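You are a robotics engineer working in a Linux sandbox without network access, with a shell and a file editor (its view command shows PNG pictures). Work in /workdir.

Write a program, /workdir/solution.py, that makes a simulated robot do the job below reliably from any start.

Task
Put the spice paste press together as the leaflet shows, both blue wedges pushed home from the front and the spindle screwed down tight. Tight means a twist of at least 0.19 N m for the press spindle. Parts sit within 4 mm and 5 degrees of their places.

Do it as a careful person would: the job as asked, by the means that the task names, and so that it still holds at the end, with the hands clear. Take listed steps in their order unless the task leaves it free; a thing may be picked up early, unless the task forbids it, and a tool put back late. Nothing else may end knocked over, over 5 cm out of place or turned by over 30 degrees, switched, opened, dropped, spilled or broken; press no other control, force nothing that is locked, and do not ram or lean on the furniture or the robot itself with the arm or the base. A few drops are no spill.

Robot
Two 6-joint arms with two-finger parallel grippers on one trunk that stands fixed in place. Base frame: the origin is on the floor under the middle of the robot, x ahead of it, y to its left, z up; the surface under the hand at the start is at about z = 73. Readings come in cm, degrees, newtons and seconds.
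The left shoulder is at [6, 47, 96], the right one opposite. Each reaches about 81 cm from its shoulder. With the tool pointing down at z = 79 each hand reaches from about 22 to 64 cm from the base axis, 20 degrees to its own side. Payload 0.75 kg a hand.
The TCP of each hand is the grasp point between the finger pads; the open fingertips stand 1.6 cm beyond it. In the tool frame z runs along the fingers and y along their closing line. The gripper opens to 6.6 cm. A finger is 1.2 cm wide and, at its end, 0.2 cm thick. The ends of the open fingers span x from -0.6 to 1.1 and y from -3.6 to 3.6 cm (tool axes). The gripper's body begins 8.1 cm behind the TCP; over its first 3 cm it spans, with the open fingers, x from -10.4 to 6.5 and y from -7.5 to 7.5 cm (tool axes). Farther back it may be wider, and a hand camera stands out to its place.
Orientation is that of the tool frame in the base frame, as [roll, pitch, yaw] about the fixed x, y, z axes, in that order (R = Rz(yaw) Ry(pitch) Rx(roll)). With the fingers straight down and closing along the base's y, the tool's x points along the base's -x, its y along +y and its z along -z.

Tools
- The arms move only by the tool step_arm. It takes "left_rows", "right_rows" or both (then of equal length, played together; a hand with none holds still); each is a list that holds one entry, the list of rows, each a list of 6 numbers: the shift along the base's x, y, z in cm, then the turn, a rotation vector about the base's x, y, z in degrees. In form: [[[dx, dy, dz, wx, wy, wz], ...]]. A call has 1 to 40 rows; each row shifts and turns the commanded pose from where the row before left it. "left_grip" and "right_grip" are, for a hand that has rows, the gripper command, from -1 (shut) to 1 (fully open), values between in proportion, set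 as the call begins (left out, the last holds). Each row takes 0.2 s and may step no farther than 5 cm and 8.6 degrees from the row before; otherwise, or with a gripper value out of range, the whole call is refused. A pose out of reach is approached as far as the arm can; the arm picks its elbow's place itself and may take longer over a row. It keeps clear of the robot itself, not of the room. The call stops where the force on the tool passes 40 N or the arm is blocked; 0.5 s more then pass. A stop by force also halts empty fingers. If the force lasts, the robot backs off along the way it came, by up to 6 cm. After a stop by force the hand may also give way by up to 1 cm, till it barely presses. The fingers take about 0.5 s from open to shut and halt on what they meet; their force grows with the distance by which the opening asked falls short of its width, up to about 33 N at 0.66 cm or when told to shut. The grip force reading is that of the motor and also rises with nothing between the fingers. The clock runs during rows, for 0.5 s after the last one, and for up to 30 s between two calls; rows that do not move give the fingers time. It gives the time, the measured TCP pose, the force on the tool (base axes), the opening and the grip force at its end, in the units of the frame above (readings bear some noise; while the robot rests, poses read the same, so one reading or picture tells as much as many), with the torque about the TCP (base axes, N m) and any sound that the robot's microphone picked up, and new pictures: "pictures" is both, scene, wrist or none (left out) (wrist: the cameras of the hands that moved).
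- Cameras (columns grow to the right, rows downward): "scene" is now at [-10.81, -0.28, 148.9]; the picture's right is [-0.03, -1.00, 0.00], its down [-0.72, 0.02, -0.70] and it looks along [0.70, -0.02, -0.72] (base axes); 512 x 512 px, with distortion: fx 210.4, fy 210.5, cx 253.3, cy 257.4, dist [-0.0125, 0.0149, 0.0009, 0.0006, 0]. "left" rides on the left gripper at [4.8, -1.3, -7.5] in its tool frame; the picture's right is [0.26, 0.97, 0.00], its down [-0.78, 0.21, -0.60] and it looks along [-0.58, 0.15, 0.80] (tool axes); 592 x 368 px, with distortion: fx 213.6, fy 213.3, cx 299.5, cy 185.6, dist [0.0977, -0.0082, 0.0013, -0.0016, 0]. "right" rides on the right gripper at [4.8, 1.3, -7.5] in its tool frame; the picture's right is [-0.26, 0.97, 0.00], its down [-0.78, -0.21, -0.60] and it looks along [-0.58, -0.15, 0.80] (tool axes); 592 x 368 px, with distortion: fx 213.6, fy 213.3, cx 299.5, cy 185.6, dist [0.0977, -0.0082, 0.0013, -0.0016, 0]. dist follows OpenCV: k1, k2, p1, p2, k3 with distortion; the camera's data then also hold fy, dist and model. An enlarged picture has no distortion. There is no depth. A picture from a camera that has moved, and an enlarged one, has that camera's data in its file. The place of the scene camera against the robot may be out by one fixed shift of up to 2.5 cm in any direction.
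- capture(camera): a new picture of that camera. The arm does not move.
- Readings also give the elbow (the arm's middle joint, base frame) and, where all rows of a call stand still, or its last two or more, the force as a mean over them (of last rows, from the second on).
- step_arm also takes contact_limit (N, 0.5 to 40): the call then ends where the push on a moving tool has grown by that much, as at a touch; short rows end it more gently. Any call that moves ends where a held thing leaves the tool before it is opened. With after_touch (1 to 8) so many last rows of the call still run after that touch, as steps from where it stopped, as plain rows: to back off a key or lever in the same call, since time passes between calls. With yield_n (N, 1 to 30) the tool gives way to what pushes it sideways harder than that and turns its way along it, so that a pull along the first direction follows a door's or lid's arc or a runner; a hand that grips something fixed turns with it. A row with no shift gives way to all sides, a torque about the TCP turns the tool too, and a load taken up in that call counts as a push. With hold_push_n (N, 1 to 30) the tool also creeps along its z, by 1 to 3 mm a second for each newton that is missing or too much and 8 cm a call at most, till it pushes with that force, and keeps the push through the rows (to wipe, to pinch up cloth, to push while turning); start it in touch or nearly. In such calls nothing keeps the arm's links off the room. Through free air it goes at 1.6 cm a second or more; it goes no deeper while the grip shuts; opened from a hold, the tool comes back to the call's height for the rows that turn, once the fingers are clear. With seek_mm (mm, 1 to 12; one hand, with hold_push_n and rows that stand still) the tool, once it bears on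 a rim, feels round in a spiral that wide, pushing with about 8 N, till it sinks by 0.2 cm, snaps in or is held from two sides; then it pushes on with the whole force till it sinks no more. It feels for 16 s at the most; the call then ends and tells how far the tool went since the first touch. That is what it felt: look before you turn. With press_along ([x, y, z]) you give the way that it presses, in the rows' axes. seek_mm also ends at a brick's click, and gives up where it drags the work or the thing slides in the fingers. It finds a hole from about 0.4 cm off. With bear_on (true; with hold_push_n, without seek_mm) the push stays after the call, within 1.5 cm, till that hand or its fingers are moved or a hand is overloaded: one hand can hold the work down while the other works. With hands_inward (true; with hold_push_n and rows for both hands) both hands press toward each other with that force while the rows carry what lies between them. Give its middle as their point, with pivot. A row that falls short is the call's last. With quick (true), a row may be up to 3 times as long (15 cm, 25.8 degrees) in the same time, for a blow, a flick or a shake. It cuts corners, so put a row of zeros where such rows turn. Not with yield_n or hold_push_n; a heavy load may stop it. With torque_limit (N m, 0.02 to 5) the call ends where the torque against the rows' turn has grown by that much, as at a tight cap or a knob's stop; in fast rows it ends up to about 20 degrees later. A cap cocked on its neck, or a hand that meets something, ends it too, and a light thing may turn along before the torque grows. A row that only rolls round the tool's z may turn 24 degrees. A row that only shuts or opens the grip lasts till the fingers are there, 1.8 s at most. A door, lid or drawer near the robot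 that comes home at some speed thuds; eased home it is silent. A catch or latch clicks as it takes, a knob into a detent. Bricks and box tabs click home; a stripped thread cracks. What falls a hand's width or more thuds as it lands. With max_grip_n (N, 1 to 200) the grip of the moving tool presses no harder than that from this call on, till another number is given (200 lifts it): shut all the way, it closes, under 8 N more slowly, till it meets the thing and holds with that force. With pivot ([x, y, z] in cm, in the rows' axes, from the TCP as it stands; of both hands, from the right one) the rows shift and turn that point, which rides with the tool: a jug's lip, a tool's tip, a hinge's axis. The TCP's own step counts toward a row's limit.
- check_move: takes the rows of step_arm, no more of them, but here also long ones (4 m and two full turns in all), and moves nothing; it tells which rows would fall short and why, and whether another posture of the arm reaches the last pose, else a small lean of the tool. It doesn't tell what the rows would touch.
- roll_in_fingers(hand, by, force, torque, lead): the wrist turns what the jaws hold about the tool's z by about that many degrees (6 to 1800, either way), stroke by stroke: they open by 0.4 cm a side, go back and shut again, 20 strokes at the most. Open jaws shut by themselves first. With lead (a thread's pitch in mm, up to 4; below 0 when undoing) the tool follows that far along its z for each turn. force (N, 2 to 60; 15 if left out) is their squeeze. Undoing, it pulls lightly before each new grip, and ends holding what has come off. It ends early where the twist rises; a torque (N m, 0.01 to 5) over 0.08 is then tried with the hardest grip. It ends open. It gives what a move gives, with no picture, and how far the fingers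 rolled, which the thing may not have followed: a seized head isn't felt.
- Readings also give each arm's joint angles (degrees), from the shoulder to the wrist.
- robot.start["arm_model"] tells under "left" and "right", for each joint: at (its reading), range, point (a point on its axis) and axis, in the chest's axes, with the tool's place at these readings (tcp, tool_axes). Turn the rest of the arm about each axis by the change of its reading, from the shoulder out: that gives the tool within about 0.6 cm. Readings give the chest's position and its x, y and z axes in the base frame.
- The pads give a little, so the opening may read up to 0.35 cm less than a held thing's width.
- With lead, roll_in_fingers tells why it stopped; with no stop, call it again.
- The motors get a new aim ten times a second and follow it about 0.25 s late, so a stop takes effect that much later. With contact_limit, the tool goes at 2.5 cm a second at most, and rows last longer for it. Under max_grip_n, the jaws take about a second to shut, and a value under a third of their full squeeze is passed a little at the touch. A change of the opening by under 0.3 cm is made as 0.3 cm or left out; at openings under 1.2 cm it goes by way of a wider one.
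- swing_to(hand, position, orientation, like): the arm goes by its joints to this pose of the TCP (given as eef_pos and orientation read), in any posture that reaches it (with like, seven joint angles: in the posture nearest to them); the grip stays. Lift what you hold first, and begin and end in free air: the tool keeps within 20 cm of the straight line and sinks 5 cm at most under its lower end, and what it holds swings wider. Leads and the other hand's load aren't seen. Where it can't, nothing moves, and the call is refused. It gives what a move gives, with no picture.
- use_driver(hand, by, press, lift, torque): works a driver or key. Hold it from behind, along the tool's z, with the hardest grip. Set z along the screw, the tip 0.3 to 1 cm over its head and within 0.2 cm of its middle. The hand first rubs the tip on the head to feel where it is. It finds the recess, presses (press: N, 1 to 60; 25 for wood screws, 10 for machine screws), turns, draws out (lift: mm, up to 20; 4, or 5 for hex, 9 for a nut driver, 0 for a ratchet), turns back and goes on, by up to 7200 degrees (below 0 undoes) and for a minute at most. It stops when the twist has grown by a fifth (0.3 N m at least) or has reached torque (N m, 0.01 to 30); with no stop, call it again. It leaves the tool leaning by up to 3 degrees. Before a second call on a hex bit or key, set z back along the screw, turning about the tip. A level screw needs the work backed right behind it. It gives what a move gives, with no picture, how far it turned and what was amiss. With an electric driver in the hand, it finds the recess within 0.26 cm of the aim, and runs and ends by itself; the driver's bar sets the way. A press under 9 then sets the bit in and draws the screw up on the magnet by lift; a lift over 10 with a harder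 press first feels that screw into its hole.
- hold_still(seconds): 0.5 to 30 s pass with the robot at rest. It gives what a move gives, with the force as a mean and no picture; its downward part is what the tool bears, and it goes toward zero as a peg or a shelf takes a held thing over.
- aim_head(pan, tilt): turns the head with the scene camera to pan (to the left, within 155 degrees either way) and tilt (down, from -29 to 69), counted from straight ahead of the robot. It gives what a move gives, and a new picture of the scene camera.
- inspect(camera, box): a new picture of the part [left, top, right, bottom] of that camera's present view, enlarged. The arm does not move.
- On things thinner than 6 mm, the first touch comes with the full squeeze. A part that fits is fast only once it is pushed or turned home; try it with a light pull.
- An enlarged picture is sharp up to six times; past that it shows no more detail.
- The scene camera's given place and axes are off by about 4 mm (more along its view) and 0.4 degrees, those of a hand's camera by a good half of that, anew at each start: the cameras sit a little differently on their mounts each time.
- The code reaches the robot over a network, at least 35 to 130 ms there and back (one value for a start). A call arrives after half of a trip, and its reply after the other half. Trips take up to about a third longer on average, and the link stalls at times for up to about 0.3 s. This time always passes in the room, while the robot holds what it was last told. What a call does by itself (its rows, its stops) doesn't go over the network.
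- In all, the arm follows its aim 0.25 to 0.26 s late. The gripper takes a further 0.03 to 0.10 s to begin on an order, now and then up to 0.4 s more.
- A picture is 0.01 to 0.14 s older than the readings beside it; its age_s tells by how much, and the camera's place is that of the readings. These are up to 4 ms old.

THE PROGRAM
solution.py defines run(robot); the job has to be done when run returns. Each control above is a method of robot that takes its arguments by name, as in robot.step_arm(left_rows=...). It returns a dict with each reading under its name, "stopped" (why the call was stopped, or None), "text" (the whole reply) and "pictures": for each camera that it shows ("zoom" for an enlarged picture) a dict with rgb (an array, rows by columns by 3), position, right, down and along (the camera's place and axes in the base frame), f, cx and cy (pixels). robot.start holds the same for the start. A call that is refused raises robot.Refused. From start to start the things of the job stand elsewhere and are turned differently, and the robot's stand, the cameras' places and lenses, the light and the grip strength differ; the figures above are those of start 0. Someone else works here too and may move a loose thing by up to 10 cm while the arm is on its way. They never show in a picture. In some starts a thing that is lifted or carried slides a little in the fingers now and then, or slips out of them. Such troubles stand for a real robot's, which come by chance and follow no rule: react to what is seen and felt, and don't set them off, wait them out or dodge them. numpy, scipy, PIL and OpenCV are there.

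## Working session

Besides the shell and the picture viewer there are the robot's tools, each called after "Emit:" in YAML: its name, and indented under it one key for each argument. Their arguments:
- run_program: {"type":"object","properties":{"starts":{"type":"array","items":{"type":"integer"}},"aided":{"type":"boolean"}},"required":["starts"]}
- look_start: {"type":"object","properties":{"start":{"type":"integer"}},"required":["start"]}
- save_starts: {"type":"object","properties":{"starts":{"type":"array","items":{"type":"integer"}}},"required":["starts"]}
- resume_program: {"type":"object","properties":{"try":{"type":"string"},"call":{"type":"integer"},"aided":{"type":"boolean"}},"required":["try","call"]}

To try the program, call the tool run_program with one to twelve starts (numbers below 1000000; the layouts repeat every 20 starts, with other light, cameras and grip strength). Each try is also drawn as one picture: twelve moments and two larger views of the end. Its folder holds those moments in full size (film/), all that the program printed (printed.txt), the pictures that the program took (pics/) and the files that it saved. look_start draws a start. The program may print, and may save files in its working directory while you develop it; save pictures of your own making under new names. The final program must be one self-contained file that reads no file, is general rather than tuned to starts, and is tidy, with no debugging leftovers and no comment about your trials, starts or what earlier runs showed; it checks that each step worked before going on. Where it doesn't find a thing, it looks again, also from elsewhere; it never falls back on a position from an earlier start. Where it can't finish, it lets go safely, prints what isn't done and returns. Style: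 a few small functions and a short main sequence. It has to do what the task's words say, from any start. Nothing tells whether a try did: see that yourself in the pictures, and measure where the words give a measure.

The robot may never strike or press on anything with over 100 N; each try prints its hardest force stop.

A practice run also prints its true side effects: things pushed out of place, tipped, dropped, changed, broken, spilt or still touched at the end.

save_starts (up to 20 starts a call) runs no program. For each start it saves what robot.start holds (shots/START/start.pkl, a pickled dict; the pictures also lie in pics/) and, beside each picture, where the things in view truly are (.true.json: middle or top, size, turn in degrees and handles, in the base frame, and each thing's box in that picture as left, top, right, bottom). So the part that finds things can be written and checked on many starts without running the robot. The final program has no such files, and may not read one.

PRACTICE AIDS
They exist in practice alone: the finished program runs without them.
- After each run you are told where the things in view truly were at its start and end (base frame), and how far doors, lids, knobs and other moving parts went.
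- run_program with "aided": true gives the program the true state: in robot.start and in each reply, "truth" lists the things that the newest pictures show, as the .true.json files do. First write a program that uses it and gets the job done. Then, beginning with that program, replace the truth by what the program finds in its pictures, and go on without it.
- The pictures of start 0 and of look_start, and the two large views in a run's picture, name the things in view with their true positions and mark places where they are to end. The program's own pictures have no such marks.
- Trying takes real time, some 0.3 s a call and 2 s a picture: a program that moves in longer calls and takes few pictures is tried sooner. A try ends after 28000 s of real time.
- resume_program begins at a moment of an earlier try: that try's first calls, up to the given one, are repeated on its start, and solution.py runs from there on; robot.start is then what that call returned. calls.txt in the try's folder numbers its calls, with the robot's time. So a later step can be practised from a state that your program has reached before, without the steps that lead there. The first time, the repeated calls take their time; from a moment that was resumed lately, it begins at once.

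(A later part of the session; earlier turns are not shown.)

Emit:
run_program:
  starts: [10,12,13,14,15,16]
  aided: true

```text
start 10: the program ran to its end; ended at 992 s after 581 calls; force stops 0; side effects: none; picture: runs/043_start10/film.png
truly, at the start (base frame, cm): paste press base middle [52.0, 7.0, 80.7], turned -90.0 degrees; mould frame middle [64.2, 42.5, 75.5], turned -90.0 degrees; long divider middle [54.5, 42.5, 75.5], turned -90.0 degrees; short divider middle [48.8, 42.5, 75.5], turned -90.0 degrees; red press block middle [48.8, -12.5, 76.1], turned -2.0 degrees; red press block middle [48.3, -27.3, 76.1], turned -2.0 degrees; black press block middle [48.6, -19.9, 76.1], turned -2.0 degrees; black press block middle [48.0, -34.7, 76.1], turned -2.0 degrees; pressure plate middle [65.6, -24.2, 74.9], turned -92.0 degrees; press beam middle [57.1, -23.9, 74.9], turned -92.0 degrees; locking wedge middle [51.9, 30.0, 74.7], turned -90.0 degrees; locking wedge middle [51.9, 24.8, 74.7], turned -90.0 degrees; press spindle middle [64.5, 27.0, 77.9], turned -90.0 degrees
truly, at the end (base frame, cm): paste press base middle [34.0, 2.2, 80.7], turned -91.0 degrees; mould frame middle [34.1, 2.3, 78.2], turned -91.0 degrees; long divider middle [34.0, 2.3, 78.2], turned -91.0 degrees; short divider middle [34.0, 2.2, 78.2], turned 179.0 degrees; red press block middle [36.6, 5.8, 78.8], turned 89.0 degrees; red press block middle [48.3, -27.3, 76.1], turned -2.0 degrees; black press block middle [48.6, -19.9, 76.1], turned -2.0 degrees; black press block middle [48.0, -34.7, 76.1], turned -2.0 degrees; pressure plate middle [65.6, -24.2, 74.9], turned -92.0 degrees; press beam middle [57.1, -23.9, 74.9], turned -92.0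 degrees; locking wedge middle [35.2, -26.3, 73.9], turned -91.0 degrees; locking wedge middle [52.2, 24.8, 74.7], turned -89.0 degrees; press spindle middle [64.8, 26.9, 77.9], turned -90.0 degrees
truly, parts that move: second towel arm turns from 0 (shut) to 122 (open) degrees: 77 at the start, 77 to 77 on the way, 77 at the end; lowest towel arm turns from 0 (shut) to 122 (open) degrees: 42 at the start, 42 to 42 on the way, 42 at the end
Looking again: the mould frame is not where it was
gone: mould frame
mould:1 DROP long divider call 163
Looking again: injected drop
Looking again: no way was found to hold the long divider where it was
long :1 DROP short divider call 295
Looking again: injected drop
Looking again: no way was found to hold the short divider where it was
short:1 DROP red block call 432
Looking again: injected drop
red b:1 DROP wedge call 515
Looking again: injected drop
wedge in hand

start 12: the program ran to its end; ended at 1053 s after 643 calls; force stops 0; side effects: none; picture: runs/043_start12/film.png
truly, at the start (base frame, cm): paste press base middle [52.0, 2.0, 80.7], turned -90.0 degrees; mould frame middle [64.2, 37.5, 75.5], turned -90.0 degrees; long divider middle [54.5, 37.5, 75.5], turned -90.0 degrees; short divider middle [48.8, 37.5, 75.5], turned -90.0 degrees; red press block middle [49.3, -16.4, 76.1], turned 0.0 degrees; red press block middle [49.3, -31.2, 76.1], turned 0.0 degrees; black press block middle [49.3, -23.8, 76.1], turned 0.0 degrees; black press block middle [49.3, -38.6, 76.1], turned 0.0 degrees; pressure plate middle [66.5, -27.5, 74.9], turned -90.0 degrees; press beam middle [58.0, -27.5, 74.9], turned -90.0 degrees; locking wedge middle [51.9, 25.0, 74.7], turned -90.0 degrees; locking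 wedge middle [51.9, 19.8, 74.7], turned -90.0 degrees; press spindle middle [64.5, 22.0, 77.9], turned -90.0 degrees; parts board middle [58.0, 31.5, 75.4], turned -90.0 degrees; parts board middle [58.0, -27.5, 73.4], turned -90.0 degrees
truly, at the end (base frame, cm): paste press base middle [33.2, 1.5, 80.7], turned -98.0 degrees; mould frame middle [33.2, 1.5, 78.2], turned -98.0 degrees; long divider middle [33.2, 1.5, 78.2], turned 82.0 degrees; short divider middle [33.2, 1.4, 78.2], turned -8.0 degrees; red press block middle [36.1, 4.6, 78.8], turned 82.0 degrees; red press block middle [49.3, -31.2, 76.1], turned 0.0 degrees; black press block middle [49.3, -23.8, 76.1], turned 0.0 degrees; black press block middle [49.3, -38.6, 76.1], turned 0.0 degrees; pressure plate middle [66.5, -27.5, 74.9], turned -90.0 degrees; press beam middle [58.0, -27.5, 74.9], turned -90.0 degrees; locking wedge middle [35.1, -26.0, 73.9], turned -90.0 degrees; locking wedge middle [51.7, 19.7, 74.7], turned -90.0 degrees; press spindle middle [64.3, 22.0, 77.9], turned -90.0 degrees
truly, parts that move: second towel arm turns from 0 (shut) to 122 (open) degrees: 77 at the start, 77 to 77 on the way, 77 at the end; lowest towel arm turns from 0 (shut) to 122 (open) degrees: 42 at the start, 42 to 42 on the way, 42 at the end
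mould:1 DROP long divider call 98
Looking again: injected drop
Looking again: no way was found to hold the long divider where it was
long :1 DROP short divider call 247
Looking again: injected drop
Looking again: no way was found to hold the short divider where it was
Looking again: the fingers missed the short divider
gone: short divider
Looking again: stopped in row 5 (left hand): the held thing left the tool
short:2 DROP red block call 482
Looking again: injected drop
red b:1 DROP wedge call 571
Looking again: injected drop
wedge in hand

start 13: the program ran to its end; ended at 998 s after 604 calls; force stops 0; side effects: none; picture: runs/043_start13/film.png
truly, at the start (base frame, cm): paste press base middle [52.0, -3.0, 80.7], turned -90.0 degrees; mould frame middle [64.2, 32.5, 75.5], turned -90.0 degrees; long divider middle [54.5, 32.5, 75.5], turned -90.0 degrees; short divider middle [48.8, 32.5, 75.5], turned -90.0 degrees; red press block middle [49.4, -24.4, 76.1], turned -2.0 degrees; red press block middle [49.0, -39.2, 76.1], turned -2.0 degrees; black press block middle [49.2, -31.8, 76.1], turned -2.0 degrees; black press block middle [48.8, -46.6, 76.1], turned -2.0 degrees; pressure plate middle [66.3, -35.9, 74.9], turned -92.0 degrees; press beam middle [57.8, -35.7, 74.9], turned -92.0 degrees; locking wedge middle [51.9, 20.0, 74.7], turned -90.0 degrees; locking wedge middle [51.9, 14.8, 74.7], turned -90.0 degrees; press spindle middle [64.5, 17.0, 77.9], turned -90.0 degrees; parts board middle [57.8, -35.7, 73.4], turned -92.0 degrees; parts board middle [58.0, 26.5, 75.4], turned -90.0 degrees
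truly, at the end (base frame, cm): paste press base middle [31.8, 0.8, 80.7], turned -97.0 degrees; mould frame middle [31.7, 0.9, 78.2], turned -97.0 degrees; long divider middle [31.7, 0.9, 78.2], turned 83.0 degrees; short divider middle [31.8, 0.9, 78.2], turned 173.0 degrees; red press block middle [49.4, -24.4, 76.1], turned -2.0 degrees; red press block middle [34.5, 4.1, 78.8], turned 83.0 degrees; black press block middle [49.2, -31.8, 76.1], turned -2.0 degrees; black press block middle [48.8, -46.5, 76.1], turned -2.0 degrees; pressure plate middle [66.3, -35.9, 74.9], turned -92.0 degrees; press beam middle [57.8, -35.7, 74.9], turned -92.0 degrees; locking wedge middle [40.6, 28.8, 73.9], turned -90.0 degrees; locking wedge middle [52.0, 14.8, 74.7], turned -90.0 degrees; press spindle middle [64.6, 16.9, 77.9], turned -90.0 degrees
truly, parts that move: second towel arm turns from 0 (shut) to 122 (open) degrees: 77 at the start, 77 to 77 on the way, 77 at the end
mould:1 DROP long divider call 112
Looking again: injected drop
Looking again: no way was found to hold the long divider where it was
Looking again: no way was found to hold the long divider where it was
Looking again: no way was found to hold the long divider where it was
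long :2 DROP short divider call 351
Looking again: injected drop
short:1 DROP red block call 462
Looking again: injected drop
red b:1 DROP wedge call 552
Looking again: injected drop
wedge in hand

start 14: the program ran to its end; ended at 1594 s after 792 calls; force stops 0; side effects: none; picture: runs/043_start14/film.png
truly, at the start (base frame, cm): paste press base middle [57.0, 2.0, 80.7], turned -90.0 degrees; mould frame middle [69.2, 37.5, 75.5], turned -90.0 degrees; long divider middle [59.5, 37.5, 75.5], turned -90.0 degrees; short divider middle [53.8, 37.5, 75.5], turned -90.0 degrees; red press block middle [54.4, -20.3, 76.1], turned -1.0 degrees; red press block middle [54.1, -35.0, 76.1], turned -1.0 degrees; black press block middle [54.3, -27.7, 76.1], turned -1.0 degrees; black press block middle [54.0, -42.4, 76.1], turned -1.0 degrees; pressure plate middle [71.4, -31.7, 74.9], turned -91.0 degrees; press beam middle [62.9, -31.5, 74.9], turned -91.0 degrees; locking wedge middle [56.9, 25.0, 74.7], turned -90.0 degrees; locking wedge middle [56.9, 19.8, 74.7], turned -90.0 degrees; press spindle middle [69.5, 22.0, 77.9], turned -90.0 degrees; parts board middle [63.0, 31.5, 75.4], turned -90.0 degrees
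truly, at the end (base frame, cm): paste press base middle [32.5, 3.1, 80.7], turned -91.0 degrees; mould frame middle [32.6, 3.0, 78.2], turned -91.0 degrees; long divider middle [56.3, 40.3, 74.0], turned -97.0 degrees; short divider middle [56.1, 38.6, 74.4], turned -97.0 degrees; red press block middle [34.9, 6.3, 78.8], turned 90.0 degrees; red press block middle [55.2, -35.9, 76.1], turned 1.0 degrees; black press block middle [55.0, -30.6, 76.1], turned -1.0 degrees; black press block middle [54.1, -42.5, 76.1], turned -1.0 degrees; pressure plate middle [71.5, -31.7, 74.9], turned -91.0 degrees; press beam middle [63.0, -31.5, 74.9], turned -91.0 degrees; locking wedge middle [39.5, 30.8, 73.9], turned -90.0 degrees; locking wedge middle [54.6, 18.7, 74.5], turned -57.0 degrees; press spindle middle [66.5, 20.1, 77.9], turned -97.0 degrees
truly, parts that move: second towel arm turns from 0 (shut) to 122 (open) degrees: 77 at the start, 77 to 77 on the way, 77 at the end
mould:1 DROP long divider call 89
Looking again: injected drop
Looking again: no way was found to hold the long divider where it was
Looking again: no way was found to hold the long divider where it was
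Looking again: the long divider is not where it was
Looking again: the long divider is not where it was
Looking again: the long divider is not where it was
FAILED long divider it went wrong again and again
DROP short divider call 315
Looking again: injected drop
Looking again: the fingers missed the short divider
gone: short divider
Looking again: no way was found to hold the short divider where it was
Looking again: the fingers missed the short divider
gone: short divider
Looking again: the short divider was not found
Looking again: no way was found to hold the short divider where it was
FAILED short divider it went wrong again and again
DROP red block call 506
Looking again: injected drop
red b:1 DROP wedge call 607
Looking again: injected drop
gone: black block
gone: short divider
Looking again: no way was found to hold the wedge where it was
gone: short divider
gone: black block
Looking again: no way was found to hold the wedge where it was
gone: short divider
gone: black block
wedge in hand

start 15: the program ran to its end; ended at 877 s after 522 calls; force stops 0; side effects: none; picture: runs/043_start15/film.png
truly, at the start (base frame, cm): paste press base middle [52.0, 2.0, 80.7], turned -90.0 degrees; mould frame middle [64.2, 37.5, 75.5], turned -90.0 degrees; long divider middle [54.5, 37.5, 75.5], turned -90.0 degrees; short divider middle [48.8, 37.5, 75.5], turned -90.0 degrees; red press block middle [49.3, -16.4, 76.1], turned 0.0 degrees; red press block middle [49.3, -31.2, 76.1], turned 0.0 degrees; black press block middle [49.3, -23.8, 76.1], turned 0.0 degrees; black press block middle [49.3, -38.6, 76.1], turned 0.0 degrees; pressure plate middle [66.5, -27.5, 74.9], turned -90.0 degrees; press beam middle [58.0, -27.5, 74.9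], turned -90.0 degrees; locking wedge middle [51.9, 25.0, 74.7], turned -90.0 degrees; locking wedge middle [51.9, 19.8, 74.7], turned -90.0 degrees; press spindle middle [64.5, 22.0, 77.9], turned -90.0 degrees; parts board middle [58.0, 31.5, 75.4], turned -90.0 degrees
truly, at the end (base frame, cm): paste press base middle [33.2, 2.7, 80.7], turned -90.0 degrees; mould frame middle [33.2, 2.6, 78.2], turned -90.0 degrees; long divider middle [33.2, 2.6, 78.2], turned -91.0 degrees; short divider middle [33.2, 2.7, 78.2], turned 180.0 degrees; red press block middle [35.5, 6.1, 78.8], turned 89.0 degrees; red press block middle [49.3, -31.2, 76.1], turned 0.0 degrees; black press block middle [49.3, -23.8, 76.1], turned 0.0 degrees; black press block middle [49.3, -38.6, 76.1], turned 0.0 degrees; pressure plate middle [66.5, -27.5, 74.9], turned -90.0 degrees; press beam middle [58.0, -27.5, 74.9], turned -90.0 degrees; locking wedge middle [39.7, -25.5, 73.9], turned -91.0 degrees; locking wedge middle [51.0, 22.1, 74.7], turned -93.0 degrees; press spindle middle [63.6, 23.6, 77.9], turned -93.0 degrees
truly, parts that move: second towel arm turns from 0 (shut) to 122 (open) degrees: 77 at the start, 77 to 77 on the way, 77 at the end; lowest towel arm turns from 0 (shut) to 122 (open) degrees: 42 at the start, 42 to 42 on the way, 42 at the end
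mould:1 DROP long divider call 89
Looking again: injected drop
Looking again: no way was found to hold the long divider where it was
long :1 DROP short divider call 228
Looking again: injected drop
Looking again: no way was found to hold the short divider where it was
short:1 DROP red block call 364
Looking again: injected drop
red b:1 DROP wedge call 450
Looking again: injected drop
wedge in hand

start 16: the program ran to its end; ended at 2090 s after 1561 calls; force stops 0; side effects: none; picture: runs/043_start16/film.png
truly, at the start (base frame, cm): paste press base middle [52.0, 2.0, 80.7], turned -90.0 degrees; mould frame middle [64.2, 37.5, 75.5], turned -90.0 degrees; long divider middle [54.5, 37.5, 75.5], turned -90.0 degrees; short divider middle [48.8, 37.5, 75.5], turned -90.0 degrees; red press block middle [49.3, -16.4, 76.1], turned 0.0 degrees; red press block middle [49.3, -31.2, 76.1], turned 0.0 degrees; black press block middle [49.3, -23.8, 76.1], turned 0.0 degrees; black press block middle [49.3, -38.6, 76.1], turned 0.0 degrees; pressure plate middle [66.5, -27.5, 74.9], turned -90.0 degrees; press beam middle [58.0, -27.5, 74.9], turned -90.0 degrees; locking wedge middle [51.9, 25.0, 74.7], turned -90.0 degrees; locking wedge middle [51.9, 19.8, 74.7], turned -90.0 degrees; press spindle middle [64.5, 22.0, 77.9], turned -90.0 degrees; parts board middle [58.0, 31.5, 75.4], turned -90.0 degrees; parts board middle [58.0, -27.5, 73.4], turned -90.0 degrees
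truly, at the end (base frame, cm): paste press base middle [33.1, 2.5, 80.7], turned -104.0 degrees; mould frame middle [33.2, 2.6, 78.2], turned -104.0 degrees; long divider middle [33.7, 29.5, 73.2], turned -180.0 degrees; short divider middle [51.8, 37.8, 74.0], turned -90.0 degrees; red press block middle [36.4, 5.5, 78.8], turned 76.0 degrees; red press block middle [49.3, -31.2, 76.1], turned 0.0 degrees; black press block middle [49.3, -23.8, 76.1], turned 0.0 degrees; black press block middle [49.3, -38.6, 76.1], turned 0.0 degrees; pressure plate middle [66.5, -27.5, 74.9], turned -90.0 degrees; press beam middle [58.0, -27.5, 74.9], turned -90.0 degrees; locking wedge middle [48.1, -3.1, 73.9], turned -91.0 degrees; locking wedge middle [52.0, 19.8, 74.7], turned -90.0 degrees; press spindle middle [64.6, 21.9, 77.9], turned -90.0 degrees
truly, parts that move: second towel arm turns from 0 (shut) to 122 (open) degrees: 77 at the start, 77 to 77 on the way, 77 at the end; lowest towel arm turns from 0 (shut) to 122 (open) degrees: 42 at the start, 42 to 42 on the way, 42 at the end
mould:1 DROP long divider call 103
Looking again: injected drop
Looking again: no way was found to hold the long divider where it was
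Looking again: stopped in row 20 (left hand): the held thing left the tool
Looking again: the long divider did not go in
long :1 DROP short divider call 447
Looking again: injected drop
Looking again: the short divider did not go in
Looking again: the short divider did not go in
Looking again: the short divider did not go in
Looking again: the short divider did not go in
Looking again: the short divider did not go in
FAILED short divider it went wrong again and again
DROP red block call 1377
Looking again: injected drop
gone: short divider
red b:1 DROP wedge call 1479
Looking again: injected drop
gone: short divider
wedge in hand
```

```bash
cd /workdir; for s in 10 12 13 14 15 16; do echo "=== $s"; grep -A2 "^slide " runs/043_start$s/log.txt | cut -c1-160 | grep -v "^--"; done
```

```text
=== 10
slide long divider [50.59 39.39 74.86] [ 0.06 -4.    0.  ] [-9.79 37.21 90.61 -0.85 50.65 -9.06]
   [-0.    0.05 -1.35  0.12 -0.07  0.12] [1.6 0.6 7.9]
   [-0.12 -3.45 -2.21  0.44 -0.04  0.23] [-11.1   4.4   7. ]
slide short divider [50.38 40.91 74.24] [-0.06 10.    0.  ] [-7.87 37.22 91.97 -1.04 49.1  -6.79]
   [-0.04 -0.02 -1.54 -0.11  0.07 -0.16] [ 2.2 -0.5  3.2]
   [-0.03  9.21 -1.58 -0.86  0.21 -0.08] [ 0.7 -3.2  7.9]
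=== 12
slide long divider [50.9  41.23 74.17] [-0.09 -4.    0.  ] [-6.55 37.8  91.11 -1.9  50.74 -5.15]
   [-0.1   0.06 -1.46  0.19  0.13 -0.26] [1.1 0.4 8.1]
   [-0.23 -3.46 -1.45  0.21 -0.16  0.05] [-10.4   2.8   6.4]
slide short divider [50.28 39.11 74.82] [ 0.01 -4.    0.  ] [-9.42 36.33 92.13 -1.18 50.98 -8.88]
   [ 0.06 -0.01 -1.28 -0.13  0.02  0.18] [-1.5  0.   7.1]
   [ 0.01 -3.49 -1.3  -0.11 -0.27  0.29] [-7.8  5.6  7.7]
=== 13
slide long divider [51.67 37.25 74.84] [ 0.01 -4.    0.  ] [-14.67  39.69  86.07   4.44  55.82 -14.49]
   [ 0.1   0.02 -1.2  -0.11 -0.17  0.07] [-0.6  1.5  5.2]
   [ 0.23 -3.64 -2.14 -0.06 -0.28 -0.15] [-10.5   6.7   5.1]
slide long divider [51.57 36.31 74.17] [-0.  4.  0.] [-15.78  40.7   85.72   4.64  55.37 -15.74]
   [-0.07 -0.01 -1.41  0.02  0.21  0.21] [ 0.7 -0.8  6.7]
   [ 0.02  3.06 -1.4  -0.46 -0.29  0.02] [11.4 -7.6  8. ]
slide long divider [51.57 37.   74.17] [-0.02 -4.    0.  ] [-14.99  40.41  86.41   4.49  54.77 -14.71]
   [-0.01  0.03 -1.4   0.11  0.11 -0.07] [3.1 0.  6.9]
   [-0.06 -3.47 -1.4   0.3   0.31 -0.17] [-9.3  6.5  7.2]
=== 14
slide long divider [57.71 40.26 74.17] [0.08 4.   0.  ] [-4.79 46.21 74.58 -4.91 59.2  -4.29]
   [ 0.07  0.01 -1.37  0.08 -0.2  -0.06] [-2.9 -0.3  3. ]
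   [ 0.38  3.19 -1.5  -0.4  -0.35 -0.08] [10.  -3.7  7.6]
slide long divider [57.57 41.08 74.21] [0.03 4.   0.  ] [-3.73 45.94 75.1  -5.3  59.39 -3.34]
   [-0.11 -0.04 -1.48 -0.05  0.07 -0.02] [ 3.3 -0.6  5.8]
   [ 0.07  3.   -1.49 -0.43  0.02 -0.33] [ 8.  -3.8  6.3]
slide short divider [58.12 38.52 74.48] [0.13 4.   0.  ] [-6.59 47.17 72.04 -4.74 60.88 -5.9 ]
   [ 0.02  0.   -1.34 -0.05  0.29  0.41] [-11.7   1.9   4.3]
   [ 0.65  3.28 -1.37 -0.43 -0.33  0.17] [-0.1 -3.4  6.2]
slide short divider [ 52.86 -36.08  73.97] [-5.78  3.95  0.  ] [ 14.44  40.14  85.78  -0.71  56.08 147.26]
   [ 0.44  0.21  0.57  0.33 -1.39 -0.26] [-12.2   0.   37.8]
   [-5.33  2.46 -2.36 -0.88  0.61 -1.48] [13.2 -3.   7. ]
slide wedge [56.58 18.47 75.32] [-9.68  2.51  0.  ] [-27.24  58.03  48.38  -4.47  73.86 -26.46]
   [ 0.   -0.   -1.54  0.17  0.2   0.06] [-0.9  0.8  2.9]
   [-8.89  2.57 -3.81 -1.44 -0.86 -1.34] [15.7 -4.3  7.1]
slide wedge [56.77 18.57 75.24] [-9.66  2.6   0.  ] [-27.05  57.38  49.82  -4.69  72.34 -26.1 ]
   [ 0.06  0.05 -1.48  0.15 -0.04  0.02] [-9.2  4.3  1.8]
   [-8.98  2.41 -2.92 -1.21 -0.95 -1.69] [11.3 -5.3  5.5]
=== 15
slide long divider [51.85 40.75 74.21] [0.06 4.   0.  ] [-7.84 37.   92.76  1.05 48.63 -7.23]
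   [-0.16  0.06 -1.52  0.07  0.3   0.07] [-8.3  0.5  3.1]
   [ 0.37  2.99 -1.56 -0.49 -0.49 -0.83] [ 7.5 -5.4  8.2]
slide short divider [52.14 40.66 74.21] [ 0.04 10.    0.  ] [-7.92 37.48 91.4   1.18 49.52 -7.48]
   [-0.05  0.04 -1.49 -0.08  0.19  0.06] [ 3.8 -0.1  3.4]
   [-0.1   9.57 -1.66 -0.57 -0.07 -0.33] [ 2.4 -0.1  3. ]
=== 16
slide long divider [57.1  40.64 74.73] [1.99 3.47 0.  ] [-5.48 46.37 72.68 -2.72 61.58 -5.79]
   [ 0.02 -0.04 -1.26  0.02 -0.17  0.29] [-4.7 -0.7  7. ]
   [ 1.86  3.04 -2.08  0.03  0.08  0.2 ] [-13.8  -0.2   6.8]
```

```bash
cd /workdir; grep -v "look@\|align\|^     [01]\.\|truth" runs/043_start16/log.txt | cut -c1-190 | sed -n 8,75p
```

```text
grip mould frame left at [-4.8  -2.85  3.2 ] x [0. 1. 0.] z [ 0.  0. -1.] q [-12.  53.  61.  -3.  66.  78.] [-62.  44.  73.  -2.  63.  27.] cost 0.00
closed 0.73 0.8
== picked mould frame: call 50 t=174s
  push [0.   0.   0.35]: out 0.49 off 0.12 [-0.09  0.06  0.44 -0.29 -0.15  0.08] [ 1.5 -2.8  2.5]
  push [ 0.    0.   -0.51]: out 0.14 off 0.05 [ 0.01 -0.04  0.07  0.1  -0.55  0.06] [-4.3  6.5  9.8]
  seat 0.79 [ 0.04 -0.05  0.03 -0.01 -0.15 -0.05]
== done mould frame: call 88 t=230s
grip long divider left at [ 0.   -2.75  3.8 ] x [0. 1. 0.] z [ 0.  0. -1.] q [-13.  44.  79.  -3.  59.  76.] [-58.  49.  63.  -3.  69.  32.] cost 0.70
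closed 0.3 0.4
DROP long divider call 103
Looking again: injected drop
== lost: call 106 t=261s
  search long divider call 130 at [57.14 37.03 74.5 ]
slide long divider [57.1  40.64 74.73] [1.99 3.47 0.  ] [-5.48 46.37 72.68 -2.72 61.58 -5.79]
   [ 0.02 -0.04 -1.26  0.02 -0.17  0.29] [-4.7 -0.7  7. ]
   [ 1.86  3.04 -2.08  0.03  0.08  0.2 ] [-13.8  -0.2   6.8]
Looking again: no way was found to hold the long divider where it was
== lost: call 139 t=423s
  search long divider call 160 at [58.94 39.53 74.19]
grip long divider left at [-2.35  4.55  1.7 ] x [ 0. -1.  0.] z [1. 0. 0.] q [ -1.  50.  70.  -3.  60. -91.] [-33.  43.  61. -48.  57. -14.] cost 1.29
closed 3.31 3.4
   !! call 174 step_arm ['stopped in row 20 (left hand): the held thing left the tool; the commanded pose is now the measured one']
Looking again: stopped in row 20 (left hand): the held thing left the tool
== lost: call 174 t=593s
  search long divider call 199 at [57.43 20.32 74.04]
grip long divider left at [-2.28  3.55  1.7 ] x [-0.13  0.99  0.  ] z [0.99 0.13 0.  ] q [ -27.   64.   41.  -11.   75. -103.] [-36.  37.  72. -47.  44. 166.] cost 2.58
closed 3.31 3.4
grip long divider right at [ 0.   -2.75  3.8 ] x [0. 1. 0.] z [ 0.  0. -1.] q [  43.   33.   80.   45.   43. -165.] [ 61.  51.  59.  -2.  69. 152.] cost 1.40
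closed 0.3 0.4
== picked long divider: call 231 t=802s
  slipped 0.52 0.68 [-0.27  0.    0.28  5.7   1.31  0.89]
  push [ 0.   -0.15  2.7 ]: out 3.46 off 0.15 [ 0.03  0.11  3.43 -0.26  0.1   0.59] [ -5.5 -15.4   2.8]
  push [-0.01 -0.17  2.7 ]: out 3.41 off 0.35 [-0.15  0.31  3.24  1.37 -0.11  0.16] [ -5.6 -12.5   2.5]
  push [ 0.04 -0.14  2.7 ]: out 3.40 off 0.31 [ 0.02  0.3   3.22  1.47 -0.18  0.08] [ -4.8 -10.6   0.7]
  push [-0.05 -0.12  2.7 ]: out 3.40 off 0.32 [ 0.04  0.3   3.24  1.25 -0.42  0.39] [ -4.7 -10.4   1.5]
  push [ 0.03 -0.23  2.7 ]: out 3.50 off 0.16 [ 0.14 -0.02  3.44 -0.45 -0.57  0.15] [ -6.2 -14.9   4.8]
  push [ 0.03 -0.06  2.7 ]: out 3.42 off 0.32 [-0.07  0.3   3.26  1.28 -0.28  0.42] [ -6.4 -11.5   1.7]
  push [-0.1  -0.21  2.7 ]: out 3.43 off 0.10 [ 0.03 -0.08  3.41 -0.13 -0.35  0.24] [ -6.5 -15.4   6.5]
  push [ 0.14 -0.17  2.7 ]: out 3.45 off 0.36 [ 0.13  0.31  3.25  1.56 -0.07  0.42] [-4.6 -9.4  3. ]
  push [-0.1  -0.03  2.7 ]: out 3.41 off 0.34 [-0.12  0.31  3.23  1.43 -0.14  0.31] [-1.9 -3.3  4.2]
  push [-0.   -0.33  2.7 ]: out 3.49 off 0.12 [ 0.11  0.    3.43 -0.46 -0.47 -0.12] [ -6.4 -15.7   6. ]
Looking again: the long divider did not go in
== lost: call 386 t=1053s
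== picked long divider: call 397 t=1084s
  push [ 0.   -0.15  2.7 ]: out 2.73 off 0.30 [-0.27 -0.05  2.68  0.41  0.2  -0.22] [ -8.8 -14.1   0. ]
  push [0.   0.   1.73]: out 1.66 off 0.28 [-0.26  0.02  1.65 -0.09  0.18 -0.18] [ -8.9 -13.6   2.3]
  push [0.   0.   0.66]: out 1.06 off 0.20 [-0.17  0.05  1.02 -0.3   0.01 -0.21] [-5.9 -7.6  8.8]
  push [0.   0.   0.06]: out 0.58 off 0.15 [-0.12  0.04  0.56 -0.21 -0.09 -0.16] [-4.1 -5.1  9.6]
  push [ 0.    0.   -0.42]: out 0.05 off 0.12 [-0.09  0.05  0.03 -0.18 -0.07 -0.18] [-5.8 -8.  10.8]
  seat 0.83 [ 0.1   0.05  0.01 -0.02 -0.1  -0.02]
== done long divider: call 435 t=1179s
grip short divider left at [-2.45  0.    3.8 ] x [1. 0. 0.] z [ 0.  0. -1.] q [ -8.  33. 100.  -3.  47. -98.] [-60.  41.  79.  -3.  61. 128.] cost 0.70
closed 0.3 0.4
DROP short divider call 447
Looking again: injected drop
== lost: call 450 t=1210s
  search short divider call 475 at [33.27  0.41 77.91]
grip short divider left at [-2.45  0.    3.8 ] x [1. 0. 0.] z [ 0.  0. -1.] q [ -56.   42.   77.   -5.   64. -136.] [-60.  41.  78.  -3.  62. 129.] cost 1.26
closed 0.31 0.4
  slipped 0.50 0.69 [-0.   -0.04  0.52 -7.99 -4.35  0.68]
== picked short divider: call 486 t=1319s
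  push [-0.15  0.    2.7 ]: out 3.52 off 0.15 [ 0.02 -0.01  3.48 -0.15 -0.41  1.57] [-7.1 10.7  7.2]
  push [-0.16 -0.02  2.7 ]: out 3.48 off 0.17 [ 0.1  -0.07  3.44 -0.18 -0.5   0.76] [-6.3 12.   7.9]
  push [-0.11  0.01  2.7 ]: out 3.47 off 0.27 [ 0.12 -0.19  3.42 -0.46 -0.58  0.73] [-7.5 11.5  8.5]
  push [-0.2   0.03  2.7 ]: out 3.43 off 0.13 [ 0.03 -0.07  3.39 -0.08 -0.54  0.67] [-7.2 10.4  7.1]
  push [-0.12 -0.08  2.7 ]: out 3.42 off 0.50 [-0.15 -0.43  3.37 -0.38 -0.61  0.56] [-7.5 11.6  7.3]
  push [-0.12  0.09  2.7 ]: out 3.36 off 0.12 [ 0.03 -0.04  3.32  0.   -0.54  0.88] [-7.4 12.1  7.7]
  push [-0.25 -0.06  2.7 ]: out 3.34 off 0.34 [-0.15 -0.27  3.3  -0.18 -0.44  0.52] [-7.6 10.3  6.7]
```

```bash
cd /workdir; grep -A5 "search short divider call 475" runs/043_start16/log.txt | cut -c1-200; echo; grep -v "align\|truth" runs/043_start14/log.txt | cut -c1-190 | sed -n '/DROP long/,/FAILED long/p' | head -80
```

```text
  search short divider call 475 at [33.27  0.41 77.91]
     1.20 [32.41  1.42 78.11] tilt 3 [(1.1, 0.75, 77), (1.3, 0.77, 113)]
     1.08 [32.18 -0.28 78.18] tilt 179 [(0.92, 0.6, 127), (1.23, 0.69, 108)]
     1.06 [32.74  1.92 78.12] tilt 174 [(1.1, 0.75, 83), (1.01, 0.63, 111)]
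grip short divider left at [-2.45  0.    3.8 ] x [1. 0. 0.] z [ 0.  0. -1.] q [ -56.   42.   77.   -5.   64. -136.] [-60.  41.  78.  -3.  62. 129.] cost 1.26
    look@478 l [0.71/654] d[0.14 0.06 0.05 0.15 0.04 0.14] s[0.28 0.62]

DROP long divider call 89
Looking again: injected drop
== lost: call 92 t=249s
    look@117 l [0.78/590] d[-0.08 -0.01 -0.08 -0.61  0.06 -0.26] s[0.31 0.66]
  search long divider call 117 at [57.83 36.71 73.76]
     1.43 [57.63 36.6  73.97] tilt 89 [(1.54, 0.8, 108), (1.33, 0.71, 137)]
     1.43 [57.63 36.6  73.97] tilt 89 [(1.53, 0.8, 109), (1.33, 0.71, 137)]
     1.43 [57.63 36.6  73.97] tilt 89 [(1.53, 0.8, 109), (1.33, 0.71, 135)]
    look@120 l [0.69/478] d[ 0.01  0.03  0.03 -0.56 -0.3   0.11] s[0.28 0.58]
slide long divider [57.71 40.26 74.17] [0.08 4.   0.  ] [-4.79 46.21 74.58 -4.91 59.2  -4.29]
   [ 0.07  0.01 -1.37  0.08 -0.2  -0.06] [-2.9 -0.3  3. ]
   [ 0.38  3.19 -1.5  -0.4  -0.35 -0.08] [10.  -3.7  7.6]
Looking again: no way was found to hold the long divider where it was
== lost: call 125 t=411s
    look@146 l [0.75/589] d[-0.06 -0.02 -0.11 -0.2   0.21 -0.22] s[0.27 0.6 ]
  search long divider call 146 at [57.54 37.41 74.01]
     1.43 [57.55 37.43 74.  ] tilt 89 [(1.52, 0.8, 110), (1.34, 0.73, 133)]
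     1.43 [57.55 37.43 74.01] tilt 89 [(1.52, 0.8, 110), (1.33, 0.73, 132)]
     1.43 [57.55 37.43 74.  ] tilt 89 [(1.52, 0.8, 110), (1.33, 0.72, 133)]
    look@149 l [0.69/478] d[ 0.03 -0.    0.01 -0.69 -0.27  0.02] s[0.27 0.58]
slide long divider [57.57 41.08 74.21] [0.03 4.   0.  ] [-3.73 45.94 75.1  -5.3  59.39 -3.34]
   [-0.11 -0.04 -1.48 -0.05  0.07 -0.02] [ 3.3 -0.6  5.8]
   [ 0.07  3.   -1.49 -0.43  0.02 -0.33] [ 8.  -3.8  6.3]
Looking again: no way was found to hold the long divider where it was
== lost: call 153 t=584s
    look@174 l [0.74/573] d[-0.04  0.   -0.1  -0.16  0.19 -0.05] s[0.26 0.58]
  search long divider call 174 at [57.28 39.28 74.24]
     1.47 [57.52 39.41 73.99] tilt 90 [(1.57, 0.78, 115), (1.38, 0.77, 133)]
     1.47 [57.53 39.41 73.98] tilt 90 [(1.56, 0.78, 114), (1.37, 0.76, 133)]
     1.46 [57.55 39.42 73.98] tilt 90 [(1.57, 0.78, 112), (1.35, 0.74, 134)]
grip long divider left at [2.35 3.85 1.7 ] x [-0.  1.  0.] z [-1. -0.  0.] q [-2. 46. 77. -4. 57. 88.] [-39.  28.  88. -57.  44.  -6.] cost 1.35
    look@177 l [0.76/932] d[ 0.09  0.   -0.05 -0.06  0.3  -0.04] s[0.28 0.63]
    look@179 l [0.73/966] d[ 0.05  0.   -0.03  0.02  0.1  -0.04] s[0.14 0.33]
    look@181 l [0.74/865] d[-0.    0.    0.04 -0.06 -0.05  0.05] s[0.13 0.29]
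closed 3.3 3.4
    look@186 l [0.74/454 held 0.72/140] d[ 0.   -0.19 -0.   -0.06  0.09  0.09] s[0.13 0.29] grasp[-0.04  0.    0.01 -0.03  0.62  0.51]
    look@189 l [0.77/640 held 0.58/142] d[ 0.01  0.21  0.03 -0.09  0.33 -0.19] s[0.3  0.68] grasp[-0.11 -0.    0.03 -0.01  0.74  0.41]
grip long divider right at [ 0.   -2.75  3.8 ] x [0. 1. 0.] z [ 0.  0. -1.] q [38. 44. 62. 45. 56. 15.] [ 61.  49.  63.  -1.  70. 149.] cost 0.45
    look@193 r [0.71/640] d[ 0.06  0.13 -0.14  0.04  0.    0.38] s[0.43 0.8 ]
    look@195 r [0.69/614] d[ 0.17 -0.12 -0.07 -0.18 -0.02 -0.11] s[0.19 0.39]
Looking again: the long divider is not where it was
== lost: call 195 t=757s
  slipped 0.41 0.80 [  0.49   0.07  -0.1    2.49 -19.49  -0.37]
    look@212 l [0.67/312 held 0.80/144] d[-0.01 -0.   -0.05 -0.1   0.34  0.02] s[0.27 0.64] grasp[  0.49   0.08  -0.1    2.69 -19.5   -0.34]
  slipped 0.57 0.80 [ 0.24  0.03 -0.05  1.06 -9.17  1.16]
    look@218 l [0.81/225 held 0.80/133] d[-0.03 -0.03 -0.05 -0.17  0.54  0.14] s[0.23 0.52] grasp[ 0.24  0.04 -0.05  1.25 -9.21  1.25]
grip long divider left at [2.35 3.85 1.7 ] x [-0.  1.  0.] z [-1. -0.  0.] q [-1. 47. 76. -5. 58. 90.] [-39.  28.  88. -56.  43.  -6.] cost 1.12
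    look@225 l [0.73/995] d[ 0.12  0.01 -0.07  0.07 -0.09 -0.1 ] s[0.23 0.53]
    look@228 l [0.70/981] d[ 0.01 -0.03  0.03 -0.03  0.02  0.05] s[0.14 0.32]
    look@231 l [0.71/898] d[-0.01  0.02 -0.   -0.01  0.07  0.1 ] s[0.12 0.27]
closed 3.3 3.4
    look@236 l [0.70/410 held 0.72/138] d[ 0.03 -0.18 -0.01 -0.21 -0.06 -0.13] s[0.12 0.29] grasp[-0.07  0.    0.02 -0.15  0.8  -0.48]
    look@239 l [0.77/640 held 0.53/135] d[ 0.03  0.19  0.02  0.02  0.25 -0.09] s[0.28 0.65] grasp[-0.1  -0.02  0.36  0.    1.12 -0.3 ]
grip long divider right at [ 0.   -2.75  3.8 ] x [0. 1. 0.] z [ 0.  0. -1.] q [38. 44. 63. 44. 55. 15.] [ 60.  49.  62.  -1.  70. 149.] cost 0.45
    look@243 r [0.71/580] d[-0.   -0.01  0.05 -0.01 -0.04  0.26] s[0.18 0.39]
    look@245 r [0.66/627] d[ 0.13  0.04 -0.13 -0.06 -0.03 -0.17] s[0.19 0.41]
Looking again: the long divider is not where it was
== lost: call 245 t=913s
  slipped 0.47 0.80 [  0.45   0.06  -0.09   2.21 -15.85  -0.26]
    look@262 l [0.68/327 held 0.80/141] d[ 0.04  0.07 -0.01 -0.21  0.13  0.1 ] s[0.27 0.63] grasp[  0.45   0.07  -0.09   2.37 -15.86  -0.24]
  slipped 0.46 0.78 [  0.33   0.02  -0.09   0.85 -11.1    0.74]
    look@265 l [0.80/227 held 0.80/150] d[-0.08 -0.01 -0.08  0.19  0.57  0.09] s[0.22 0.51] grasp[  0.33   0.02  -0.09   0.91 -11.12   0.76]
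grip long divider left at [2.35 3.85 1.7 ] x [-0.  1.  0.] z [-1. -0.  0.] q [-1. 47. 76. -5. 58. 91.] [-39.  28.  88. -55.  43.  -7.] cost 1.12
    look@272 l [0.73/963] d[ 0.04  0.26 -0.08 -0.1  -0.14  0.2 ] s[0.22 0.53]
    look@274 l [0.71/956] d[ 0.05  0.03  0.03 -0.02  0.07  0.22] s[0.14 0.32]
    look@276 l [0.73/872] d[ 0.02  0.    0.03 -0.08 -0.07  0.38] s[0.11 0.26]
closed 3.3 3.4
    look@281 l [0.71/420 held 0.72/141] d[-0.04 -0.02 -0.01 -0.2   0.03 -0.15] s[0.12 0.29] grasp[-0.07 -0.    0.05 -0.1   0.34  0.22]
    look@284 l [0.77/659 held 0.60/139] d[ 0.07  0.06 -0.11 -0.1   0.21 -0.18] s[0.28 0.63] grasp[-0.06 -0.    0.03  0.01  0.39  0.13]
grip long divider right at [ 0.   -2.75  3.8 ] x [0. 1. 0.] z [ 0.  0. -1.] q [37. 44. 60. 44. 57. 16.] [ 60.  50.  62.  -1.  70. 149.] cost 0.45
    look@288 r [0.72/598] d[-0.02 -0.    0.03  0.   -0.28  0.54] s[0.18 0.4 ]
    look@290 r [0.70/547] d[ 0.07  0.   -0.07 -0.02 -0.04 -0.06] s[0.19 0.41]
Looking again: the long divider is not where it was
== lost: call 290 t=1038s
FAILED long divider it went wrong again and again
```

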